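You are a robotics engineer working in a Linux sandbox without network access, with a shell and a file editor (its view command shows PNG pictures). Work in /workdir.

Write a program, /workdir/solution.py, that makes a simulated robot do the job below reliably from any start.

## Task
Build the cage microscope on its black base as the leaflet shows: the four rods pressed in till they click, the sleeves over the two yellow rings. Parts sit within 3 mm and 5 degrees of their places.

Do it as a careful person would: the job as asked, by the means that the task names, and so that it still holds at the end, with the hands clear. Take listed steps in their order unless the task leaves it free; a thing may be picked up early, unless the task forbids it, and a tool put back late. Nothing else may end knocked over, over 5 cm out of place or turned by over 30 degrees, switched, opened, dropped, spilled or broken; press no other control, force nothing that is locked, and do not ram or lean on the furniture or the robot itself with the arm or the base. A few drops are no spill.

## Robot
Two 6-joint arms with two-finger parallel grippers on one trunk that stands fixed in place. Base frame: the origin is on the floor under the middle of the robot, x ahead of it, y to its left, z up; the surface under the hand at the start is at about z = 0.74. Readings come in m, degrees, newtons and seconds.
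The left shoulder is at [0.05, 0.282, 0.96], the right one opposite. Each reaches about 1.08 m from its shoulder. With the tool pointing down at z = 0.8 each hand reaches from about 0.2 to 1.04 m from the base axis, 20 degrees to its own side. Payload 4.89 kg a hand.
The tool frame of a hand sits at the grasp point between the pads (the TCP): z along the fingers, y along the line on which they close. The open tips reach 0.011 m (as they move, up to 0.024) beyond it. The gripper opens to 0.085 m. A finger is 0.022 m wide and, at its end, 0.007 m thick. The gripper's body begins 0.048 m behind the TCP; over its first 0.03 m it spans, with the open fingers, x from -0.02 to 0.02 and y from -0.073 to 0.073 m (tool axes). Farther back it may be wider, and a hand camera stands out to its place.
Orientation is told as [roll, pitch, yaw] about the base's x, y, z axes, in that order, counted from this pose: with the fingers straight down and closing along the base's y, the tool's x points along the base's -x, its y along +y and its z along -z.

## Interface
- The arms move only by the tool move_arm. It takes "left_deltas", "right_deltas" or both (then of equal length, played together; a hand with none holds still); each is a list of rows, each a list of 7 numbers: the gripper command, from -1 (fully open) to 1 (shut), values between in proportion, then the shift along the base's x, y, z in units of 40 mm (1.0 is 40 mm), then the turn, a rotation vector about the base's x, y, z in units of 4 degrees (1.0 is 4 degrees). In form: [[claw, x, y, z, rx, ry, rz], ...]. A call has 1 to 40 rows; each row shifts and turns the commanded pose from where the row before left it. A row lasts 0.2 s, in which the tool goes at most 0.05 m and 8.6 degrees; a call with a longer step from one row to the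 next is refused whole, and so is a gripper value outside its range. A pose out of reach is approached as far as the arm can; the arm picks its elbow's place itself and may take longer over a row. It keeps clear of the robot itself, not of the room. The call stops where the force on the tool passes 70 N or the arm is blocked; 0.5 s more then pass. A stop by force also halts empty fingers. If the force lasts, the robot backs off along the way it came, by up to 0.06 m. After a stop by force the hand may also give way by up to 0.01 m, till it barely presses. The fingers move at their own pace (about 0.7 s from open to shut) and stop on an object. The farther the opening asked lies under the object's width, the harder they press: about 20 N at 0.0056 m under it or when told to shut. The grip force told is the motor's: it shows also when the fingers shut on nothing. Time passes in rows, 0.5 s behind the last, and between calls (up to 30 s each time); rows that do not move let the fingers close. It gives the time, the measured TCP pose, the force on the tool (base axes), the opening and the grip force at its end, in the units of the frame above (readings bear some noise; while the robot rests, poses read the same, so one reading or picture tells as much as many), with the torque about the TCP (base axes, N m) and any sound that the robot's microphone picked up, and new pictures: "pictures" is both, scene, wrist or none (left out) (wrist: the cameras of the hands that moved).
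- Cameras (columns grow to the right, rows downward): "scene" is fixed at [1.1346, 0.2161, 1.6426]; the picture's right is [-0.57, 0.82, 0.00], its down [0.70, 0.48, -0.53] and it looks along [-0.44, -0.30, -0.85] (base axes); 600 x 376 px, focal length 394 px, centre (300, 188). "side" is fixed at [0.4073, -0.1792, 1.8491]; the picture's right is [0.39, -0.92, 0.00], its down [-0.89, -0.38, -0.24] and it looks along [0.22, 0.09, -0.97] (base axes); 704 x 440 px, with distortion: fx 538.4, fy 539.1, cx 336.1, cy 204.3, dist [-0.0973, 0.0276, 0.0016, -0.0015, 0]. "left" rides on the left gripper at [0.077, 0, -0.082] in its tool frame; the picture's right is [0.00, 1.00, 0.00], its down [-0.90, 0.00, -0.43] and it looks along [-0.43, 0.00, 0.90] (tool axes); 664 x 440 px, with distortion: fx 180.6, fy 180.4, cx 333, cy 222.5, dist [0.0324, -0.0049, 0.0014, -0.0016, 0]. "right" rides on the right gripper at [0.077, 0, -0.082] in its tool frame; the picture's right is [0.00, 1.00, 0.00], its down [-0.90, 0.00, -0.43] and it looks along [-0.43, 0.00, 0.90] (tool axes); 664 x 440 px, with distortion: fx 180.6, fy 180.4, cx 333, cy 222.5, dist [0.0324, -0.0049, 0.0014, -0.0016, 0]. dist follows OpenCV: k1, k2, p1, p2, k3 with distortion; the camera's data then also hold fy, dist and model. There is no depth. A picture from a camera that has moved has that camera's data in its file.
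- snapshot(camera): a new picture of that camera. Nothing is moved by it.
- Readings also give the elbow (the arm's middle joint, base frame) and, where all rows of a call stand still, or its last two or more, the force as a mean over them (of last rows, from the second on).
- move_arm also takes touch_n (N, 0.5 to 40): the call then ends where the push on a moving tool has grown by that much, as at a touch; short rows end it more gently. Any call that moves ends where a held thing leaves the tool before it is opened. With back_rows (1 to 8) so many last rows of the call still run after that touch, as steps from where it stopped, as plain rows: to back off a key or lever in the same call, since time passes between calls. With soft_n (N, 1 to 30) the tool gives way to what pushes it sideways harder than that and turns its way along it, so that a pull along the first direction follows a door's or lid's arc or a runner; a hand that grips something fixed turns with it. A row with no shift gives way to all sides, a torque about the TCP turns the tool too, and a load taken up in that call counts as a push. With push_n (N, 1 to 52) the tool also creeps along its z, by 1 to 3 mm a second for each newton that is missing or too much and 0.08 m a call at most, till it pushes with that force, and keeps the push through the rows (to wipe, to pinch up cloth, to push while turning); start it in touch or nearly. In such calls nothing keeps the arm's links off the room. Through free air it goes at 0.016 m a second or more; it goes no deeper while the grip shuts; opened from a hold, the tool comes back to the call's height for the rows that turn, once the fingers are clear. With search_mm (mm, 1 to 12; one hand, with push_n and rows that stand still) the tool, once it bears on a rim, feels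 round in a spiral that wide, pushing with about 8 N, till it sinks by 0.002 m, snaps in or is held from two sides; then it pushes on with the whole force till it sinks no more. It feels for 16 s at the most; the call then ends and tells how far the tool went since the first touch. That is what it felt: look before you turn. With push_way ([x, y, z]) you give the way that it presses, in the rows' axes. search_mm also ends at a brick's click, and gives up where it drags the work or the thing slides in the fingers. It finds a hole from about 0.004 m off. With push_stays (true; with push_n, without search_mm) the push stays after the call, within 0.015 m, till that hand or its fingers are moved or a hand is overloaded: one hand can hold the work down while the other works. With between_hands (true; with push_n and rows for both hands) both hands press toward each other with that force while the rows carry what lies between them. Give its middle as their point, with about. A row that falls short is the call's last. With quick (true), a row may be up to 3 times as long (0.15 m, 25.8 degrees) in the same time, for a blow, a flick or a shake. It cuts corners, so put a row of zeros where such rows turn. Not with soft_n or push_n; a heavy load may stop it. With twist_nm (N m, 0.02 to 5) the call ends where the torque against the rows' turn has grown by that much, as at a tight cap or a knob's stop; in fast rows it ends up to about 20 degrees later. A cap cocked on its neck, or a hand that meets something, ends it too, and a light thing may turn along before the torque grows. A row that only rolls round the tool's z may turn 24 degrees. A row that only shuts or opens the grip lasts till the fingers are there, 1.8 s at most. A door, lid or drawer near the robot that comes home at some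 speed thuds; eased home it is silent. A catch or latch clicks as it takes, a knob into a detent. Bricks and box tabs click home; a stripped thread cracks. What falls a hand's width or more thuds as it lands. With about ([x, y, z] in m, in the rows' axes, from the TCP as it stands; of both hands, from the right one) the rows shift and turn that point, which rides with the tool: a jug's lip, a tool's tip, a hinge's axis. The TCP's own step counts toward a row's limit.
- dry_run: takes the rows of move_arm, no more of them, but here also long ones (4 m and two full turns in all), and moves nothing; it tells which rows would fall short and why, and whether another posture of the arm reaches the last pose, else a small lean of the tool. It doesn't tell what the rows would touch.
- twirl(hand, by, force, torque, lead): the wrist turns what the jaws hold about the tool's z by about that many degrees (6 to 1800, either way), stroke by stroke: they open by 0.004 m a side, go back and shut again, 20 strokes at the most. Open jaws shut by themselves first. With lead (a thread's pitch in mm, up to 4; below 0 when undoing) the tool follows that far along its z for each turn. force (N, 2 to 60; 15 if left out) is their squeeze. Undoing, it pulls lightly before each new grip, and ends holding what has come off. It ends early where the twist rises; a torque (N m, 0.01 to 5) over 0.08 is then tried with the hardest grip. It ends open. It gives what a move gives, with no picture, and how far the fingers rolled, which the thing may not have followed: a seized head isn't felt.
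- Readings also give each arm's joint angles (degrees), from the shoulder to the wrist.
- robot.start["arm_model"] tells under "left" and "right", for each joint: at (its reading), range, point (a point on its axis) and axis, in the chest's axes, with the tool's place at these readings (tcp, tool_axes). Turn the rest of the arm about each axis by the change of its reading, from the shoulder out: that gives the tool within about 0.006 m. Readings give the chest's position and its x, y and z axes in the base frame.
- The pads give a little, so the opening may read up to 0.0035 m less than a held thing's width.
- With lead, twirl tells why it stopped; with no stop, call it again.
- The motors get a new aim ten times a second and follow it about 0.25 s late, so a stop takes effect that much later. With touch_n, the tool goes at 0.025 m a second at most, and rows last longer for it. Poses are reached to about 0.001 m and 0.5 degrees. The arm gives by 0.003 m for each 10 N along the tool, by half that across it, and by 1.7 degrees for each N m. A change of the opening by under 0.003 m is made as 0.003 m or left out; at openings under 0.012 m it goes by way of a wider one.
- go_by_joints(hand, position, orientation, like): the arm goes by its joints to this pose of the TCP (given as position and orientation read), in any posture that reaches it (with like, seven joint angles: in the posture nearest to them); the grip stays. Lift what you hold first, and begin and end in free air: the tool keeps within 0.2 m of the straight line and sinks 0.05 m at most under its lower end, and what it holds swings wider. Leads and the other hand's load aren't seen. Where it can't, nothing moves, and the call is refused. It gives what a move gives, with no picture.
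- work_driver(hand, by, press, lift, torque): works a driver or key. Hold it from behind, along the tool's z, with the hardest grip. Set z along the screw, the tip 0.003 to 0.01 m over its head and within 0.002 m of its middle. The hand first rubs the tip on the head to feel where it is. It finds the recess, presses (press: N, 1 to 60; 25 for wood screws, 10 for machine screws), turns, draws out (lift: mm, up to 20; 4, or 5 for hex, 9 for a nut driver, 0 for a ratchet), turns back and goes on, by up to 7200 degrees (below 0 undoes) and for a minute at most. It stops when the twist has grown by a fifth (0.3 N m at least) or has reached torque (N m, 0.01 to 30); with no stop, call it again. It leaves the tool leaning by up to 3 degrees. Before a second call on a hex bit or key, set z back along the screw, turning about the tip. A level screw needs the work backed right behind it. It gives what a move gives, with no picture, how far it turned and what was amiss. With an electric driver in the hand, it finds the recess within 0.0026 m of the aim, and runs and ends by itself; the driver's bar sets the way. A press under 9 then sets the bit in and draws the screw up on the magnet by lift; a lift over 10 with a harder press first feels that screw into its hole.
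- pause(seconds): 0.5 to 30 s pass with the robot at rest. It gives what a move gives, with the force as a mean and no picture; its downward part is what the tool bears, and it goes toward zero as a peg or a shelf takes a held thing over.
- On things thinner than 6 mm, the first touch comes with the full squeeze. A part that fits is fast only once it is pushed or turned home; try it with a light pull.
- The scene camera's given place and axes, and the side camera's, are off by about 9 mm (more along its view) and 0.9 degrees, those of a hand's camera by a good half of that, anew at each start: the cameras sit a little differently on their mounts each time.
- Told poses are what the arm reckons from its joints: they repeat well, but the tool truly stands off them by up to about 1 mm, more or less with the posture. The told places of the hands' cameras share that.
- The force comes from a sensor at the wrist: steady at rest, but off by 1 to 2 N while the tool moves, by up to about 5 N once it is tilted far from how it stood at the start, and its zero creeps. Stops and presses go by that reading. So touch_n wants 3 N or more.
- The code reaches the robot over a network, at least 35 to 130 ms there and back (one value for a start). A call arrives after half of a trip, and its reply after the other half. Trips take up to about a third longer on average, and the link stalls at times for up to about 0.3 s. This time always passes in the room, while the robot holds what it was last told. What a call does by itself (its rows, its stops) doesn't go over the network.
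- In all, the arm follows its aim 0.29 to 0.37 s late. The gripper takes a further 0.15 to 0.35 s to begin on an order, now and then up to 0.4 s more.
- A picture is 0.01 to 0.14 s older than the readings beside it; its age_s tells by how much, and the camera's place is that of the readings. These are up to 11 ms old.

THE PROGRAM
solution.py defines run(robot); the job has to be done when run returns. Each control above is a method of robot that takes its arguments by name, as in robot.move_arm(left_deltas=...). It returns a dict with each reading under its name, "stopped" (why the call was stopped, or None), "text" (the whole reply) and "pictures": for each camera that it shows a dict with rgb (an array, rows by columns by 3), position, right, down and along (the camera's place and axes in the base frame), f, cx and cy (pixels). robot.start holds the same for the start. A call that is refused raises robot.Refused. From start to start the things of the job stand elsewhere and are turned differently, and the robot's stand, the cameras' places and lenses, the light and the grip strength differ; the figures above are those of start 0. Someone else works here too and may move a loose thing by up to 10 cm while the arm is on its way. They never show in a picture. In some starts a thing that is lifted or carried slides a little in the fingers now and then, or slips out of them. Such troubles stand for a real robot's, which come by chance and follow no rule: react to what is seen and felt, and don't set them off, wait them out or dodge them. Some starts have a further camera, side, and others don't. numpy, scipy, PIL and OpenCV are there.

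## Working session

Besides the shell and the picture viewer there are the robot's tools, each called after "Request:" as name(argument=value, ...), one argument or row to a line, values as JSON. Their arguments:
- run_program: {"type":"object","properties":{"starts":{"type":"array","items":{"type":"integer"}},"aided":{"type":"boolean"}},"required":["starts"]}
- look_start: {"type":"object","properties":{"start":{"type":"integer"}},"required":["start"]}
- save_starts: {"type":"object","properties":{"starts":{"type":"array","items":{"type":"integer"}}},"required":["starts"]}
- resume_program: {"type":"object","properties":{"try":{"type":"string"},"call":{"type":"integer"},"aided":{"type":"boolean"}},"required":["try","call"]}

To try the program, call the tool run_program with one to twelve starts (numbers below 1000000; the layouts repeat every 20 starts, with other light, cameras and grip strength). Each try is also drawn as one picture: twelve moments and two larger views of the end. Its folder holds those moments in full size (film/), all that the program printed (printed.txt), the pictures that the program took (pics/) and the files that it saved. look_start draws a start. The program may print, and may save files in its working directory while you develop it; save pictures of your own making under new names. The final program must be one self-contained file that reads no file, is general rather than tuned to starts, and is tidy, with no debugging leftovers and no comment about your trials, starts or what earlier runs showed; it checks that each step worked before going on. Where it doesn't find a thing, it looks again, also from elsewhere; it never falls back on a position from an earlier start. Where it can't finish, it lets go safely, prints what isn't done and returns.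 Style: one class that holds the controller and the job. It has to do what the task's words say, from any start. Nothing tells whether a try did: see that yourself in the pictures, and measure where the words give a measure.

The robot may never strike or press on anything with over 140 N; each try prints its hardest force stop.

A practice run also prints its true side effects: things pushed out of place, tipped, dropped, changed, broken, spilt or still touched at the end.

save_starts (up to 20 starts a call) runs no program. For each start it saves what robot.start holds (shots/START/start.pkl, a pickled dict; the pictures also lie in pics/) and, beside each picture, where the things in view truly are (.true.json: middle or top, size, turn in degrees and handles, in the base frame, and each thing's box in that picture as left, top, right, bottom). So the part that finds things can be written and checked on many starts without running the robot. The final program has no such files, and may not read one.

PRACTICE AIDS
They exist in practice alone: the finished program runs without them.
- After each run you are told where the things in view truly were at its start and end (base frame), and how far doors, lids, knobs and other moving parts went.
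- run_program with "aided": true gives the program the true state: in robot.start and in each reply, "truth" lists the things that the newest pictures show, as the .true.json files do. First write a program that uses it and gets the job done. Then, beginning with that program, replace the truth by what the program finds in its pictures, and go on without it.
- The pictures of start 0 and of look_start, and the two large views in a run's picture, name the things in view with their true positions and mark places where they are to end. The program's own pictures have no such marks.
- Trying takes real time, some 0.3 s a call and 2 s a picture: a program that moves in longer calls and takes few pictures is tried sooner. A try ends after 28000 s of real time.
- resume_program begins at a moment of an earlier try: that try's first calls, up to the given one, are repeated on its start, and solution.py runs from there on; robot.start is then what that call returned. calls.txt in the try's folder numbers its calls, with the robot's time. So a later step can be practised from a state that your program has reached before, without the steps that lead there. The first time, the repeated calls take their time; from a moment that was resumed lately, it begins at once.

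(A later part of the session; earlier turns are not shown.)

```bash
cd /workdir && ls && wc -l dev/vis.py dev/job.py dev/tail.py && cat build.sh && cat dev/vis.py
```

```text
__pycache__
bases.npy
build.sh
cal0.py
cal0_left.npy
cal0_right.npy
cal1.py
cal13_left.npy
cal13_right.npy
cals.pkl
ck.py
cols.pkl
dev
ds.py
ed.py
fb.py
geo.py
holes.pkl
hops.py
hunch.pkl
ident.pkl
insp.pkl
kin.py
last.sh
lg.py
m1.py
mont.py
old1
ov.py
ph.py
pics
plotscan.py
q1.py
q10.py
q11.py
q12.py
q13.py
q14.py
q2.py
q3.py
q4.py
q5.py
q6.py
q7.py
q8.py
q9.py
r1.py
ringcases.pkl
runs
shots
solution.py
start0
t1.py
t10.py
t2.py
t3.py
t4.py
t5.py
t6.py
t7.py
t8.py
t9.py
tr.py
u1.py
u2.py
u3.py
v
w1.py
w2.py
w3.py
w4.py
w5.py
w6.py
w7.py
w8.py
w9.py
xp.py
z1.py
  663 dev/vis.py
  847 dev/job.py
   72 dev/tail.py
 1582 total
#!/bin/bash
cd /workdir; cat dev/vis.py dev/job.py > dev/main.py
if [ "$1" = final ]; then cp dev/main.py solution.py; else cat dev/main.py dev/tail.py $1 > solution.py; fi
python3 -m py_compile solution.py
"""Builds the cage microscope of the leaflet on its black base.

Lengths are in mm and angles in degrees. A pose is (x, y, z, yaw, roll, pitch), of the tool's grasp
point or of a thing's middle; at pitch 0 the fingers point down and a thing stands upright. Things
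are found by fitting their outlines to the wrist cameras' pictures, and fits are finished by touch.
"""
from contextlib import suppress
from functools import lru_cache
from itertools import product
from types import SimpleNamespace as Record

import cv2
import numpy as np
from scipy.optimize import least_squares
from scipy.spatial.transform import Rotation

TABLE, DECK, ROD_TOP = 740.0, 760.0, 880.0
LOOSE_TOP = TABLE + 54
PALM = 48
PITCHES = (-35, 55)  # how far the tool can lean over the table: towards its camera, and away from it
BAY = np.array([[-218, -470], [146, 535]])  # the free table top round the base; the leaflet stands behind it
HANDOVER = (540, 0, 990)
OTHER = {'left': 'right', 'right': 'left'}
PARKED = {'left': (450, 420, 1030, 0, 0, 0), 'right': (450, -420, 1030, 0, 0, 0)}

MIDDLE = (0, 0)
RINGS = [(20, -20), (-20, 20)]
ROD_HOLES = [(20, -20), (20, 20), (-20, -20), (-20, 20)]
RACK_HOLES = [(-67.5, 0), (-22.5, 0), (22.5, 0), (67.5, 0)]
RACK_TOP, RACK_FLOOR = TABLE + 36, TABLE + 6

# The leaflet: part, place on the base, and the heights of its foot over the deck where it enters and where it sits.
STEPS = [Record(name=name, place=place, rim=DECK + rim, seat=DECK + seat) for name, places, rim, seat in (
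    ('lamp', [MIDDLE], 0, -15), ('diffuser', [MIDDLE], 11, 2.5), ('rod', ROD_HOLES, 0, -14),
    ('short sleeve', RINGS, 120, 0), ('green plate', [MIDDLE], 120, 25), ('cell', [MIDDLE], 35, 29),
    ('short sleeve', RINGS, 120, 35), ('red plate', [MIDDLE], 120, 60), ('objective', [MIDDLE], 70, 49),
    ('long sleeve', RINGS, 120, 70), ('blue plate', [MIDDLE], 120, 105), ('draw tube', [MIDDLE], 115, 101),
    ('eyepiece', [MIDDLE], 155, 137), ('cover', [MIDDLE], 177, 168)) for place in places]

# Ranges of log brightness, redness and blueness, all relative to the table.
COLOURS = {
    'black': ((-5, -0.10, -0.10), (-0.85, 0.06, 0.25)),
    'dark': ((-5, -0.20, -0.03), (-0.50, 0.03, 0.60)),
    'slate': ((-5, -0.20, 0.05), (-0.50, 0.02, 0.60)),
    'grey': ((-0.55, -0.08, 0.09), (0.60, 0.00, 0.21)),
    'white': ((0.18, -0.09, 0.09), (1.00, 0.00, 0.22)),
    'steel': ((-0.55, -0.08, 0.09), (0.60, 0.00, 0.21)),
    'brass': ((-0.90, 0.10, -0.70), (0.30, 0.30, -0.33)),
    'yellow': ((-0.50, 0.02, -0.80), (0.50, 0.20, -0.20)),
    'wood': ((-0.80, 0.10, -0.42), (0.05, 0.24, -0.15)),
    'orange': ((-0.90, 0.34, -0.85), (0.10, 0.66, -0.42)),
    'red': ((-1.20, 0.45, -0.55), (0.00, 1.40, -0.10)),
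    'green': ((-1.30, -0.75, -0.30), (-0.10, -0.28, 0.10)),
    'blue': ((-1.20, -0.40, 0.50), (0.05, -0.14, 1.10)),
    'purple': ((-1.00, 0.07, 0.25), (0.00, 0.30, 0.70)),
}
COLOUR_SLACK = np.array([0.25, 0.06, 0.07])
NO_COLOUR = np.full((2, 3), 9)
UP = np.array([0, 0, 1, 0, 0, 0.0])


# ---------------------------------------------------------------- geometry

def pose_at(xy, z, yaw=0, roll=0, pitch=0):
    return np.array([xy[0], xy[1], z, yaw, roll, pitch], float)


def spin(yaw, roll=0, pitch=0):
    return Rotation.from_euler('ZXY', np.transpose([yaw, roll, pitch]), degrees=True).as_matrix()


def tool_axes(*angles):
    return spin(*angles) * [-1, 1, -1]


def angles_along(axis):
    """The yaw, roll and pitch that point a thing's top this way."""
    x, y, z = np.transpose(axis)
    return np.degrees(np.transpose([np.arctan2(y, x), 0 * z, np.arctan2(np.hypot(x, y), z)]))


def turn_between(first, second):
    return Rotation.from_matrix(second @ first.T).as_rotvec(degrees=True)


def apart(first, second):
    return np.linalg.norm(np.asarray(first)[..., :2] - np.asarray(second)[..., :2], axis=-1)


def unit(vectors):
    return vectors / (np.linalg.norm(vectors, axis=-1, keepdims=True) + 1e-9)


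def lattice(*ranges):
    return np.stack(np.meshgrid(*ranges, indexing='ij'), -1)


def level_grid(low, high, step, z):
    return lattice(np.arange(low[0], high[0], step), np.arange(low[1], high[1], step), [z])[:, :, 0]


def circle(radius, middle=MIDDLE, corners=36):
    angle = np.arange(corners) * 2 * np.pi / corners
    return np.c_[np.cos(angle), np.sin(angle)] * radius + middle


def rectangle(length, width):
    corners = np.array([[1, -1], [1, 1], [-1, 1], [-1, -1], [1, -1]]) * [length / 2, width / 2]
    return np.vstack([np.linspace(a, b, int(np.abs(b - a).max() / 3), endpoint=False)
                      for a, b in zip(corners, corners[1:])])


def raised(flat, z=0.0):
    return np.c_[flat, np.full(len(flat), z)]


def placed(points, poses):
    """Points (n, 3) carried to a pose, or to each of several."""
    return points @ np.swapaxes(spin(*poses[..., 3:].T), -1, -2) + poses[..., None, :3]


def spot_on(pose, place):
    return placed(raised([place]), pose)[0, :2]


def climb(score, best, span, rounds, steps=7):
    """Coarse-to-fine grid search for the pose with the highest score."""
    for _ in range(rounds):
        offsets = lattice(*(np.linspace(-s, s, steps) if s else [0] for s in span))
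        trials = best + offsets.reshape(-1, len(span))
        values = score(trials)
        best, span, steps = trials[values.argmax()], np.array(span) * 2.4 / (steps - 1), 7
    return best, values.max()


# ---------------------------------------------------------------- the hand's shape

def tip_reach(gap):
    """How far the finger tips stand out beyond the TCP."""
    return np.sqrt(57.5 ** 2 - (gap / 2 - 5.5) ** 2) - 33


def hand_blocks(gap):
    """The hand in its tool frame, as blocks of eight corners: fingers, palm, camera and wrist."""
    tip, inner = tip_reach(gap), gap / 2
    finger = [[(11, inner, inner + 7.5, tip), (11, inner, inner + 13, tip - 6)],
              [(11, inner, inner + 13, tip - 6), (11, inner, inner + 13, tip - 32)],
              [(14, inner, inner + 24, tip - 30), (19.5, 5, 56 + inner * 0.45, -PALM)]]
    blocks = [[(x, side * y, z) for half, near, far, z in ends for x in (-half, half) for y in (near, far)]
              for ends in finger for side in (-1, 1)]
    for xs, ys, zs in (((-20, 20), (-73, 73), (-PALM, -84)), ((-57, 100), (-46, 46), (-84, -130)),
                       ((-48, 48), (-48, 48), (-130, -280))):
        blocks.append([(x, y, z) for z in zs for x in xs for y in ys])
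    return np.array(blocks, float)


@lru_cache
def hand_points(gap, blocks=None):
    """Points all over the hand's surface, or over its first few blocks."""
    points = []
    for block in hand_blocks(gap)[:blocks].reshape(-1, 2, 2, 2, 3):
        shares = [np.linspace((1, 0), (0, 1), int(np.abs(np.diff(block, axis=k)).max() / 6) + 2) for k in range(3)]
        solid = np.einsum('ai,bj,ck,ijkx->abcx', *shares, block)
        points += [solid.take((0, -1), axis=k).reshape(-1, 3) for k in range(3)]
    return np.vstack(points)


# ---------------------------------------------------------------- the things' shapes

def prism(outline, bottom, top, side=None, face=None, solid=True):
    """One piece of a shape: a solid, or else a band painted round one. A number as outline is a diameter."""
    outline = circle(outline / 2, corners=12 + 4 * int(outline / 4)) if np.isscalar(outline) else outline
    return Record(outline=outline, bottom=bottom, top=top, side=side, face=face or side, solid=solid)


def mark(outline, height, colour=None):
    """A piece that is drawn on an end face."""
    return prism(outline, height, height, colour, solid=False)


def edges_of(piece):
    """A piece's edges: the ends, a point within, the two faces' normals and colours, and whether it is a rim."""
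    start, stop = piece.outline, np.roll(piece.outline, -1, 0)
    sides = list(zip(start, stop, unit(raised((stop - start) @ [[0, -1], [1, 0]]))))
    level = (piece.bottom + piece.top) / 2
    core = (*start.mean(0), level)
    if piece.top == piece.bottom:
        way = (0, 0, 1 if level else -1)
        return [(((*a, level), (*b, level)), core, (way, way), (piece.face, None), True) for a, b, _ in sides]
    if not piece.solid:
        return [(((*a, z), (*b, z)), (*(a + b) / 2, level), (out, out), (piece.side, None), True)
                for z in (piece.bottom, piece.top) for a, b, out in sides]
    levels = np.linspace(piece.bottom, piece.top, int((piece.top - piece.bottom) / 3) + 2)
    rims = [(((*a, z), (*b, z)), core, ((0, 0, way), out), (piece.face, piece.side), True)
            for z, way in ((piece.top, 1), (piece.bottom, -1)) for a, b, out in sides]
    flanks = [(((*a, low), (*a, high)), core, (sides[k - 1][2], out), (piece.side, piece.side), False)
              for k, (a, _, out) in enumerate(sides) for low, high in zip(levels, levels[1:])]
    return rims + flanks


def kind(width, height, bite, shape, period=0, tilts=(0, 90, 180), two_ended=False):
    """A kind of thing, held by its top bite mm. It looks the same every period degrees, or is round.

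    It can rest at each of the tilts. A two-ended one is the same upside down.
    """
    middle = np.array([0, 0, height / 2])
    edges = [(k, *edge) for k, piece in enumerate(shape) for edge in edges_of(piece)]
    owner, ends, core, normals, colours, rim = (np.array(column) for column in zip(*edges))
    edges = Record(owner=owner, ends=ends - middle, core=core - middle, normals=normals, colours=colours, rim=rim)
    solids = [np.vstack([raised(piece.outline, piece.bottom), raised(piece.outline, piece.top)]) - middle
              for piece in shape if piece.solid]
    return Record(width=width, height=height, bite=bite, shape=shape, period=period, two_ended=two_ended,
                  tilts=[tilt for tilt in tilts if tilt < 180 or not two_ended], solids=solids, corners=np.vstack(solids), edges=edges)


def block(length, width, height, colour=None):
    return kind(width, height, min(0.75 * height, 22), [prism(rectangle(length, width), 0, height, colour)], period=180)


def plate(colour):
    holes = [mark(outline, z) for z in (0, 10) for outline in (20.3, *(circle(3.3, hole, 12) for hole in ROD_HOLES))]
    return kind(54, 10, 8, [prism(rectangle(54, 54), 0, 10, colour), *holes], period=90, two_ended=True)


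def sleeve(height, side, face):
    shape = [prism(14, 0, height - 0.6, side, face), mark(6.5, 0), mark(6.5, height - 0.6)]
    return kind(14, height, 15, shape, two_ended=True)


KINDS = {
    'base': kind(110, 20, 0, [prism(rectangle(110, 110), 0, 20), prism(rectangle(24, 152), 0, 6)]),
    'rack': block(175, 30, 35.7, 'wood'),
    'stand': block(170, 40, 18, 'wood'),
    'rod': kind(6, 134, 65, [prism(6, 0.8, 133.2), mark(4.4, 0), mark(4.4, 134)], tilts=(90,), two_ended=True),
    'lamp': kind(24, 26, 9, [prism(24, 0, 26, 'brass'), mark(17.4, 26, 'white'), mark(5.2, 26)]),
    'diffuser': kind(30.5, 11, 9, [prism(30.5, 0, 10.2, None, 'white'), mark(24.8, 0)]),
    'short sleeve': sleeve(25, 'black', 'slate'),
    'long sleeve': sleeve(35, 'brass', 'brass'),
    'green plate': plate('green'),
    'red plate': plate('red'),
    'blue plate': plate('blue'),
    'cell': kind(26.7, 15, 4.5, [prism(26.7, 6, 15, 'purple'), prism(20, 0, 6, 'purple'), mark(16.2, 15, 'white')],
                 tilts=(0, 61, 90, 180)),
    'objective': kind(26.3, 33, 11, [prism(26.3, 20, 33, None, 'steel'), prism(20, 1, 20),
                                     prism(20.4, 6.8, 9.3, 'yellow', solid=False), mark(17.6, 33, 'dark'), mark(10, 33)],
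                      tilts=(0, 79, 180)),
    'draw tube': kind(29.7, 54, 22, [prism(29.7, 14, 53.3, 'black', 'slate'), prism(20, 0, 14, 'black'),
                                     mark(23.2, 53.3)]),
    'eyepiece': kind(28.3, 40, 19, [prism(28.3, 18, 40, 'grey'), prism(23, 0, 18),
                                    mark(21.8, 40, 'slate'), mark(14.8, 40)]),
    'cover': kind(35.3, 12, 10, [prism(35.3, 0, 11.1, 'orange'), mark(29, 0)]),
}
PARTS = list(dict.fromkeys(step.name for step in STEPS))


def thing(name, pose, score=1.0):
    return Record(name=name, kind=KINDS[name], pose=np.array(pose, float), score=score, loose=True, rough=False)


def changed(record, **changes):
    return Record(**{**vars(record), **changes})


def resting(name, xy, floor, yaw=0, tilt=0):
    lowest = (KINDS[name].corners @ spin(0, 0, tilt)[2]).min() if tilt else -KINDS[name].height / 2
    return thing(name, pose_at(xy, floor - lowest, yaw, 0, tilt))


def axis_of(item):
    return spin(*item.pose[3:])[:, 2]


def upended(item):
    """A thing's pose, told with no roll if it is round."""
    return item.pose if item.kind.period else np.r_[item.pose[:3], angles_along(axis_of(item))]


def stands(item):
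    return not item.pose[4:].any()


def socketed(item):
    """Whether it is a rod that stands in a hole."""
    return item.name == 'rod' and stands(item)


def movable(item):
    return item.loose and item.name in PARTS and not socketed(item)


def has_heading(item):
    return item.pose[5] % 180 != 0 or item.kind.period > 0


def bodies_of(things):
    return [placed(solid, item.pose) for item in things for solid in item.kind.solids]


def height_map(things, base, margin):
    """A function that tells how high the things and the room stand at points, all grown sideways by the margin."""
    corner, cell = base[:2] - [500, 800], 2.0
    x, y, _ = np.moveaxis(level_grid((-500, -800), (500, 800), cell, 0), -1, 0)
    heights = TABLE + np.clip(1.5 * (x - BAY[1, 0]), 0, 270)
    heights[(x > BAY[1, 0] + 40) & (y > 100)] = TABLE + 270
    heights[y < BAY[0, 1]] = np.where(x > 55, TABLE + 140, TABLE + 14)[y < BAY[0, 1]]
    for body in bodies_of(things):
        outline = cv2.convexHull(((body[:, :2] - corner) / cell)[:, ::-1].round().astype(np.int32))
        cover = cv2.fillConvexPoly(np.zeros(heights.shape, np.uint8), outline, 1)
        heights = np.maximum(heights, cover * body[:, 2].max())
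    size = 2 * int(margin / cell) + 1
    heights = cv2.dilate(heights, cv2.getStructuringElement(cv2.MORPH_ELLIPSE, (size, size)))

    def height_at(points):
        index = np.clip(((points[..., :2] - corner) / cell).round().astype(int), 0, np.array(heights.shape) - 1)
< truncated lines 402-488 >
...e unless both rings show whole."""
    yellow = cv2.GaussianBlur(yellowness(view), (0, 0), 1.0)

    def ring_score(middles):
        points = raised(np.vstack([circle(r, middle) for middle in middles for r in (7.3, 8.3, 9.3)]))
        return lambda poses: sample(yellow, project(view, placed(points, poses))).mean(1)

    base, _ = climb(ring_score(RINGS), base, (24, 24, 0, 0, 0, 0), 1, steps=33)
    middles = []
    for ring in RINGS:
        pose, level = climb(ring_score([MIDDLE]), pose_at(spot_on(base, ring), DECK), (3, 3, 0, 0, 0, 0), 5)
        along = sample(yellow * view.clear, [project(view, placed(raised(circle(8.3)), pose))])
        if level < 25 or along.min() < 0.4 * level:
            return None
        middles.append(project(view, pose[:3]))
    return middles


def calibrate(views, base):
    """The camera's mount and the base's pose that best explain the rings in all views, and the misfit in pixels."""
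    seen = [(view, pixels) for view in views if (pixels := find_rings(view, base)) is not None]

    def misfit(x):
        middles = placed(raised(RINGS, 0.2), pose_at(x[6:8], DECK, x[8]))
        return np.concatenate([(project(mounted(view, x[:6]), middles) - pixels).ravel() for view, pixels in seen]
                              + [x[:6] / 60])

    result = least_squares(misfit, np.r_[np.zeros(6), base[[0, 1, 3]]], loss='soft_l1', f_scale=0.3)
    spread = np.sqrt(np.mean(result.fun ** 2)) if len(seen) >= 5 else np.inf
    return result.x[:6], pose_at(result.x[6:8], DECK, result.x[8]), spread


# ---------------------------------------------------------------- fitting shapes to pictures

def contour(view, item, above=0):
    """The edges of a thing that show in the view, from some height up: middles, normals, colours within and weights."""
    edges, solids, axes = item.kind.edges, item.kind.solids, spin(*item.pose[3:])
    eye = (view.origin - item.pose[:3]) @ axes
    facing = np.einsum('nij,nj->ni', edges.normals, eye - edges.ends[:, 0]) > 0
    outline = facing[:, 0] != facing[:, 1]
    shown = outline | (edges.rim & facing[:, 0])
    owner, ends, facing, outline = edges.owner[shown], edges.ends[shown], facing[shown], outline[shown]
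    points = ends.mean(1)
    first, last = (project(view, placed(ends[:, k], item.pose)) for k in (0, 1))
    middle = (first + last) / 2
    length = apart(first, last) * (sample(view.clear, [middle])[0] > 0.99) * (placed(points, item.pose)[:, 2] > above)
    normal = unit(last - first) @ [[0, -1], [1, 0]]
    normal *= np.sign((normal * (middle - project(view, placed(edges.core[shown], item.pose)))).sum(1))[:, None]
    face, outer, hidden = edges.normals[shown, 0], outline.copy(), False
    for k, solid in enumerate(solids):
        rim, z = (owner == k) & outline, points[:, 2]
        covered = (owner != k) & (((middle[:, None] - middle[rim]) * normal[rim]).sum(-1).max(1, initial=-1) < 0)
        outer &= ~covered
        hidden |= covered & np.where(z < eye[2], z <= solid[:, 2].min(), z >= solid[:, 2].max())
    outer |= (owner >= len(solids)) & ~hidden & (face @ unit(eye) > 0.4)
    crisp = ~hidden & (face @ axes[2] * edges.rim[shown] > -0.7)
    names = np.where(facing[:, 0], *edges.colours[shown].T)
    names[(names == 'steel') & (axes[2, 2] < 0.7)] = None  # unless it faces up, steel mirrors the table
    low, high = np.moveaxis([COLOURS.get(name, NO_COLOUR) for name in names], 1, 0)
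    return Record(view=view, points=points, normal=normal, low=low, high=high,
                  coloured=length * outer * names.astype(bool), crisp=length * crisp)


def colour_score(contours, poses):
    """The share of the contours that has the right colour inside, and another or a much lighter one outside."""
    total = 0
    for c in contours:
        pixels = project(c.view, placed(c.points, poses))
        inner, outer = (sample(c.view.tint, pixels + d * c.normal) for d in (-1.5, 2.5))
        same_shade = np.clip(1.6 - 4 * (outer[..., 0] - inner[..., 0]), 0, 1)
        total = total + (likeness(inner, c.low, c.high) - likeness(outer, c.low, c.high) * same_shade) @ c.coloured
    return total / (sum(c.coloured.sum() for c in contours) + 10)


def edge_gain(contours, poses, noise=0.1):
    """How much the contours explain: the sum of the steps of colour across them, less what noise would give."""
    total = 0
    for c in contours:
        pixels = project(c.view, placed(c.points, poses))
        step = sample(c.view.soft, pixels + 0.6 * c.normal) - sample(c.view.soft, pixels - 0.6 * c.normal)
        total = total + (np.linalg.norm(step, axis=-1) ** 0.7 - noise) @ c.crisp
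    return total


def edge_score(contours, poses):
    """The mean step of colour across the contours."""
    return edge_gain(contours, poses, 0) / (sum(c.crisp.sum() for c in contours) + 10)


def outline_score(contours, poses):
    """The edges' score. Gleams on the flank of a thing that is not upright mislead that, so there colour has a say."""
    return edge_score(contours, poses) + (0.15 * colour_score(contours, poses) if poses[:, 4:].any() else 0)


def ridge_score(contours, poses):
    """The share of a rod's length at which the views show a line, less the share at which it runs on beyond.

    A standing rod's free part mirrors what is round it, lighter or darker. A fallen rod mirrors the ceiling, which is bluer.
    """
    fallen = poses[:, 4:].any()
    stations = np.r_[-82, -76, -71, np.linspace(-64, 64, 18), 71, 76, 82][0 if fallen else 8:]
    axis = placed(lattice([0], [0], stations)[0, 0], poses)
    way, inside = unit(axis[:, -1:] - axis[:, :1]), np.abs(stations) < 67
    total, count = 0, 0
    for view in (c.view for c in contours):
        pixels = project(view, axis)
        across = project(view, axis + unit(np.cross(way, axis - view.origin))) - pixels
        line = np.array([sample(view.soft, pixels + d * across) for d in (-5.2, -1.6, 0, 1.6, 5.2)])
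        if fallen:
            sheen = line @ [-0.7, 0, 1]
            ridge = np.tanh(np.maximum(sheen[1:4].mean(0) - sheen[::4].max(0), 0) / 0.06)
        else:
            contrast = ((line[1:4] - line[0]) * (line[1:4] - line[4])).sum(-1)
            ridge = np.tanh(np.sqrt(np.maximum(contrast, 0)) / 0.07).mean(0)
        weight = sample(view.clear, pixels)
        total = total + (ridge * weight) @ np.where(inside, 1, -2)
        count = count + (0.3 + 0.7 * weight) @ inside
    return total / count


def presence(item):
    return ridge_score if item.name == 'rod' else colour_score


def fit(views, item, score, shift=(0, 0, 0), turn=(0, 0, 0), rounds=1, steps=7, above=0):
    """The thing shifted and turned, by so much at most, to where it scores best in the views."""
    contours = [contour(view, item, above) for view in views]
    return thing(item.name, *climb(lambda poses: score(contours, poses), item.pose, (*shift, *turn), rounds, steps))


def slide(views, item, score, reach, rounds):
    """The same for a thing that stays as it rests, and only slides and turns on its support."""
    return fit(views, item, score, (reach, reach, 0), (2 * reach * has_heading(item), 0, 0), rounds)


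def tumble(views, item, score, reaches):
    """The same for a thing that may lean on others in any way."""
    for reach in reaches:
        item = fit(views, item, score, shift=[reach] * 3, rounds=2)
        item = fit(views, item, score, turn=[reach * 90 / max(item.kind.width, item.kind.height)] * 3, rounds=2)
    return item


def rests_near(views, name, spot, tilts, reach):
    """For each way to rest, the best pose by colour within reach of a spot on a support; on its side, either way round."""
    found = []
    for tilt in tilts:
        period = 360 if tilt % 180 else KINDS[name].period
        tries = [fit(views, resting(name, spot, spot[2], yaw, tilt), colour_score, (reach, reach, 0),
                     steps=2 * int(reach / 3) + 1) for yaw in range(0, period or 1, 20)]
        best, *others = sorted(tries, key=lambda item: -item.score)
        reverse = [item for item in others if axis_of(item)[:2] @ axis_of(best)[:2] < -0.1 and not item.kind.two_ended]
        found += [slide(views, item, colour_score, 4, 3) for item in [best, *reverse[:1]]]
    return found


def nearest_views(views, point, count=4):
    """The nearest of the views that show a point well."""
    around = [point[:3] + raised(circle(20))]
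    shown = [view for view in views if apart(view.origin, point) < 300
             and sample(view.clear, project(view, np.array(around))).mean() > 0.55]
    return sorted(shown, key=lambda view: np.linalg.norm((view.origin - point[:3]) * [1, 1, 0.5]))[:count]


def colour_spots(views, grid, colours, blur):
    """The cells of a grid where the views agree on a patch of these colours, the clearest first."""
    votes, voters = 0, 1e-12
    for view in views:
        pixels = project(view, grid)
        weight = sample(view.clear, pixels) / np.linalg.norm(grid - view.origin, axis=-1) ** 3
        tint = sample(view.tint, pixels)
        votes = votes + weight * np.max([likeness(tint, *COLOURS[colour]) for colour in colours], axis=0)
        voters = voters + weight
    votes = cv2.GaussianBlur(votes / voters, (0, 0), blur) - 0.5 * cv2.GaussianBlur(votes / voters, (0, 0), 3 * blur)
    peaks = (votes > 0.15) & (votes == cv2.dilate(votes, np.ones((9, 9))))
    return [tuple(cell) for cell in np.argwhere(peaks)[np.argsort(-votes[peaks])]]


def sightings(views, name, ground, fallen):
    """Every place where the views may show such a thing: standing on the table, or fallen anywhere on the ground."""
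    sought, spots = KINDS[name], []
    tops = {piece.face for piece in sought.shape}
    bodies = {colour for piece in sought.shape[:len(sought.solids)] for colour in (piece.side, piece.face)}
    blur = max(sought.width, np.ptp(sought.corners[:, 0]) / 2) / 8
    for height, colours in ((sought.height, tops), (min(sought.width, sought.height) / 2, bodies)):
        cells = colour_spots(views, ground + [0, 0, height], colours - {None}, blur)
        for spot in [ground[cell] for cell in cells if fallen or ground[cell][2] <= TABLE][:12]:
            if all(np.linalg.norm(spot - other) > 7 for other in spots):
                spots.append(spot)
    if fallen and 'black' in bodies:
        spots += [spot for spot in ground[::9, ::9].reshape(-1, 3) if spot[2] == DECK]
    return [item for spot in spots if len(near := nearest_views(views, spot)) > 1
            for item in rests_near(near, name, spot, sought.tilts if fallen else [0], 30 if sought.period == 180 else 12)]


def fallen_rods(views, ground):
    """Every place where the views may show a fallen rod: a line in one view, raised at both ends till all agree."""
    grid, found = level_grid(ground[0, 0], ground[-1, -1], 1.0, TABLE + 8), []
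    levels = lattice(*[np.r_[3:26:2.5, 28:60:4]] * 2).reshape(-1, 2, 1) + TABLE
    for view in views:
        pixels = project(view, grid)
        image = np.clip(sample(view.soft, pixels)[..., 2] * 160, 0, 255) * (apart(grid, view.origin) < 260)
        lines = cv2.createLineSegmentDetector().detect(image.astype(np.uint8))[0]
        for line in lines.reshape(-1, 2, 2)[..., ::-1] if lines is not None else []:
            ends = raised(line) + grid[0, 0]
            if apart(*ends) < 25 or len(near := nearest_views(views, ends.mean(0))) < 2:
                continue
            seen = fit([view], thing('rod', np.r_[ends.mean(0), angles_along(ends[1] - ends[0])]), ridge_score, (4, 4, 0))
            if seen.score > 0.15:
                rays = ends - ends.mean(0) + seen.pose[:3] - view.origin
                lifted = view.origin + rays * (levels - view.origin[2]) / rays[:, 2:]
                axes = unit(lifted[:, 1] - lifted[:, 0])
                poses = np.vstack([np.c_[lifted.mean(1) + along * axes, angles_along(axes)] for along in range(-48, 49, 16)])
                poses = poses[poses[:, 2] - 67 * np.abs(np.cos(np.radians(poses[:, 5]))) > TABLE]
                best = poses[ridge_score([Record(view=other) for other in near], poses).argmax()]
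                found.append(tumble(near, thing('rod', best), ridge_score, (6, 4, 2)))
    return found


def refine(views, item):
    """A resting thing's exact place."""
    for reach in (2.5, 1.0):
        item = slide(views, item, ridge_score if item.name == 'rod' else outline_score, reach, 2)
    return item


def identify(views, hunch, floors):
    """The poses that may explain close views of a hunch, the best first: at rest on one of the floors, or leaning."""
    if hunch.name == 'rod':
        shifts = lattice(*[np.arange(-4, 5, 2)] * 2, np.arange(-45, 46, 3)).reshape(-1, 3)
        poses = np.c_[placed(shifts, hunch.pose), np.tile(hunch.pose[3:], (len(shifts), 1))]
        hunch = thing('rod', poses[ridge_score([Record(view=view) for view in views], poses).argmax()])
        level = [slide(views, resting('rod', hunch.pose, z, upended(hunch)[3], 90), ridge_score, 6, 3) for z in floors]
        leaning = [tumble(views, hunch, ridge_score, (6, 4, 2, 1))]
    else:
        level = [item for z in floors for item in rests_near(views, hunch.name, np.r_[hunch.pose[:2], z], hunch.kind.tilts, 15)]
        leaning = [tumble(views, tumble(views, item, colour_score, (8, 6, 4)), outline_score, (3, 2, 1)) for item in level]
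    found = [refine(views, item) for item in level] + leaning
    for k, item in enumerate(found):
        item.score = fit(views, item, presence(item)).score
        gain, doubt = (50, 0.92) if item.name == 'rod' else (fit(views, item, edge_gain).score, 0.8)
        item.evidence = max(item.score, 0) * gain * (1 if k < len(level) else doubt)
    return sorted(found, key=lambda item: -item.evidence)


def foot_offset(view, foot, ahead):
    """How far along a level direction a hanging rod's foot is from this point, going by where its line ends."""
    shifts, heights = np.arange(-15, 15, 0.2), np.arange(1, 12)
    edge = foot + np.outer(shifts + 2.5, ahead)[:, None]
    rod, beyond = (sample(view.soft, project(view, edge + np.outer(way * heights, UP[:3]))).mean(1) for way in (1, -1))
    return shifts[np.linalg.norm(rod - beyond, axis=-1).argmax()]


def shows_seated(view, part):
    """Whether the view shows a part at its seat, and not clearly better anywhere above it."""
    if part.pose[2] - part.kind.height / 2 == DECK:  # black on black, it shows by hiding the far side of its yellow ring
        ring = raised(circle(8.3, corners=72))
        ahead, aside, _ = (ring @ spin(angles_along(part.pose[:3] - view.origin)[0])).T
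        yellow = sample(yellowness(view), [project(view, ring + np.r_[part.pose[:2], DECK])])[0]
        return yellow.max() > 25 and yellow[(ahead > 0) & (np.abs(np.abs(aside) - 5) < 0.8)].mean() < 0.42 * yellow.max()
    seated, *higher = (fit([view], thing(part.name, part.pose + up * UP), colour_score, (1, 1, 0), steps=3).score
                       for up in range(0, 25, 6))
    return seated > max(0.2, max(higher) - 0.2)
```

```bash
cd /workdir && sed -n 270,365p dev/vis.py
```

```text
    return spin(*item.pose[3:])[:, 2]


def upended(item):
    """A thing's pose, told with no roll if it is round."""
    return item.pose if item.kind.period else np.r_[item.pose[:3], angles_along(axis_of(item))]


def stands(item):
    return not item.pose[4:].any()


def socketed(item):
    """Whether it is a rod that stands in a hole."""
    return item.name == 'rod' and stands(item)


def movable(item):
    return item.loose and item.name in PARTS and not socketed(item)


def has_heading(item):
    return item.pose[5] % 180 != 0 or item.kind.period > 0


def bodies_of(things):
    return [placed(solid, item.pose) for item in things for solid in item.kind.solids]


def height_map(things, base, margin):
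    """A function that tells how high the things and the room stand at points, all grown sideways by the margin."""
    corner, cell = base[:2] - [500, 800], 2.0
    x, y, _ = np.moveaxis(level_grid((-500, -800), (500, 800), cell, 0), -1, 0)
    heights = TABLE + np.clip(1.5 * (x - BAY[1, 0]), 0, 270)
    heights[(x > BAY[1, 0] + 40) & (y > 100)] = TABLE + 270
    heights[y < BAY[0, 1]] = np.where(x > 55, TABLE + 140, TABLE + 14)[y < BAY[0, 1]]
    for body in bodies_of(things):
        outline = cv2.convexHull(((body[:, :2] - corner) / cell)[:, ::-1].round().astype(np.int32))
        cover = cv2.fillConvexPoly(np.zeros(heights.shape, np.uint8), outline, 1)
        heights = np.maximum(heights, cover * body[:, 2].max())
    size = 2 * int(margin / cell) + 1
    heights = cv2.dilate(heights, cv2.getStructuringElement(cv2.MORPH_ELLIPSE, (size, size)))

    def height_at(points):
        index = np.clip(((points[..., :2] - corner) / cell).round().astype(int), 0, np.array(heights.shape) - 1)
        return heights[index[..., 0], index[..., 1]]
    return height_at


# ---------------------------------------------------------------- pictures

def project(view, points):
    local = (points - view.origin) @ view.axes.T
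    x, y = np.moveaxis(np.clip(local[..., :2] / np.maximum(local[..., 2:], 1.0), -2.2, 2.2), -1, 0)
    k1, k2, p1, p2, k3 = view.dist[:5]
    r2 = x * x + y * y
    radial = 1 + r2 * (k1 + r2 * (k2 + r2 * k3))
    bent = np.stack([x * radial + 2 * p1 * x * y + p2 * (r2 + 2 * x * x),
                     y * radial + 2 * p2 * x * y + p1 * (r2 + 2 * y * y)], -1)
    return bent * view.focal + view.centre


def sample(image, pixels):
    return cv2.remap(image, np.asarray(pixels, np.float32), None, cv2.INTER_LINEAR)


def mounted(view, mount):
    """The view with its camera shifted and turned on its mount."""
    origin, axes = view.told
    turn = Rotation.from_rotvec(mount[3:], degrees=True).as_matrix()
    return changed(view, origin=origin + mount[:3] @ axes, axes=turn.T @ axes)


def masked(view, bodies):
    """The view less the pixels that these convex bodies cover."""
    clear = view.clear.copy()
    for corners in bodies:
        hull = cv2.convexHull(project(view, corners).round().astype(np.int32))
        cv2.polylines(cv2.fillConvexPoly(clear, hull, 0), [hull], True, 0, 2)
    return changed(view, clear=clear)


def make_view(picture, mount, tool, gap, middle):
    """A picture with its camera, the pixels that the hand leaves clear, and its colours relative to the table."""
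    told = np.array(picture['position']) * 1e3, np.array([picture[k] for k in ('right', 'down', 'along')])
    rgb = np.asarray(picture['rgb'], np.float32) + 6
    view = Record(told=told, focal=np.array([picture['f'], picture.get('fy', picture['f'])]), rgb=rgb,
                  centre=np.array([picture['cx'], picture['cy']]), dist=picture.get('dist', np.zeros(5)),
                  clear=np.ones(rgb.shape[:2], np.float32))
    view = masked(mounted(view, mount), tool[0] + hand_blocks(gap)[:7] @ tool[1].T)

    pixels = project(view, level_grid(*(BAY + middle[:2]), 8, TABLE))
    on_table = sample(rgb, pixels)[sample(view.clear, pixels) > 0.99]
    table = np.median(on_table if len(on_table) else rgb[view.clear > 0], axis=0)
    small = cv2.resize(rgb / table, None, fx=0.25, fy=0.25, interpolation=cv2.INTER_AREA)
    level = small.mean(-1, keepdims=True)
```

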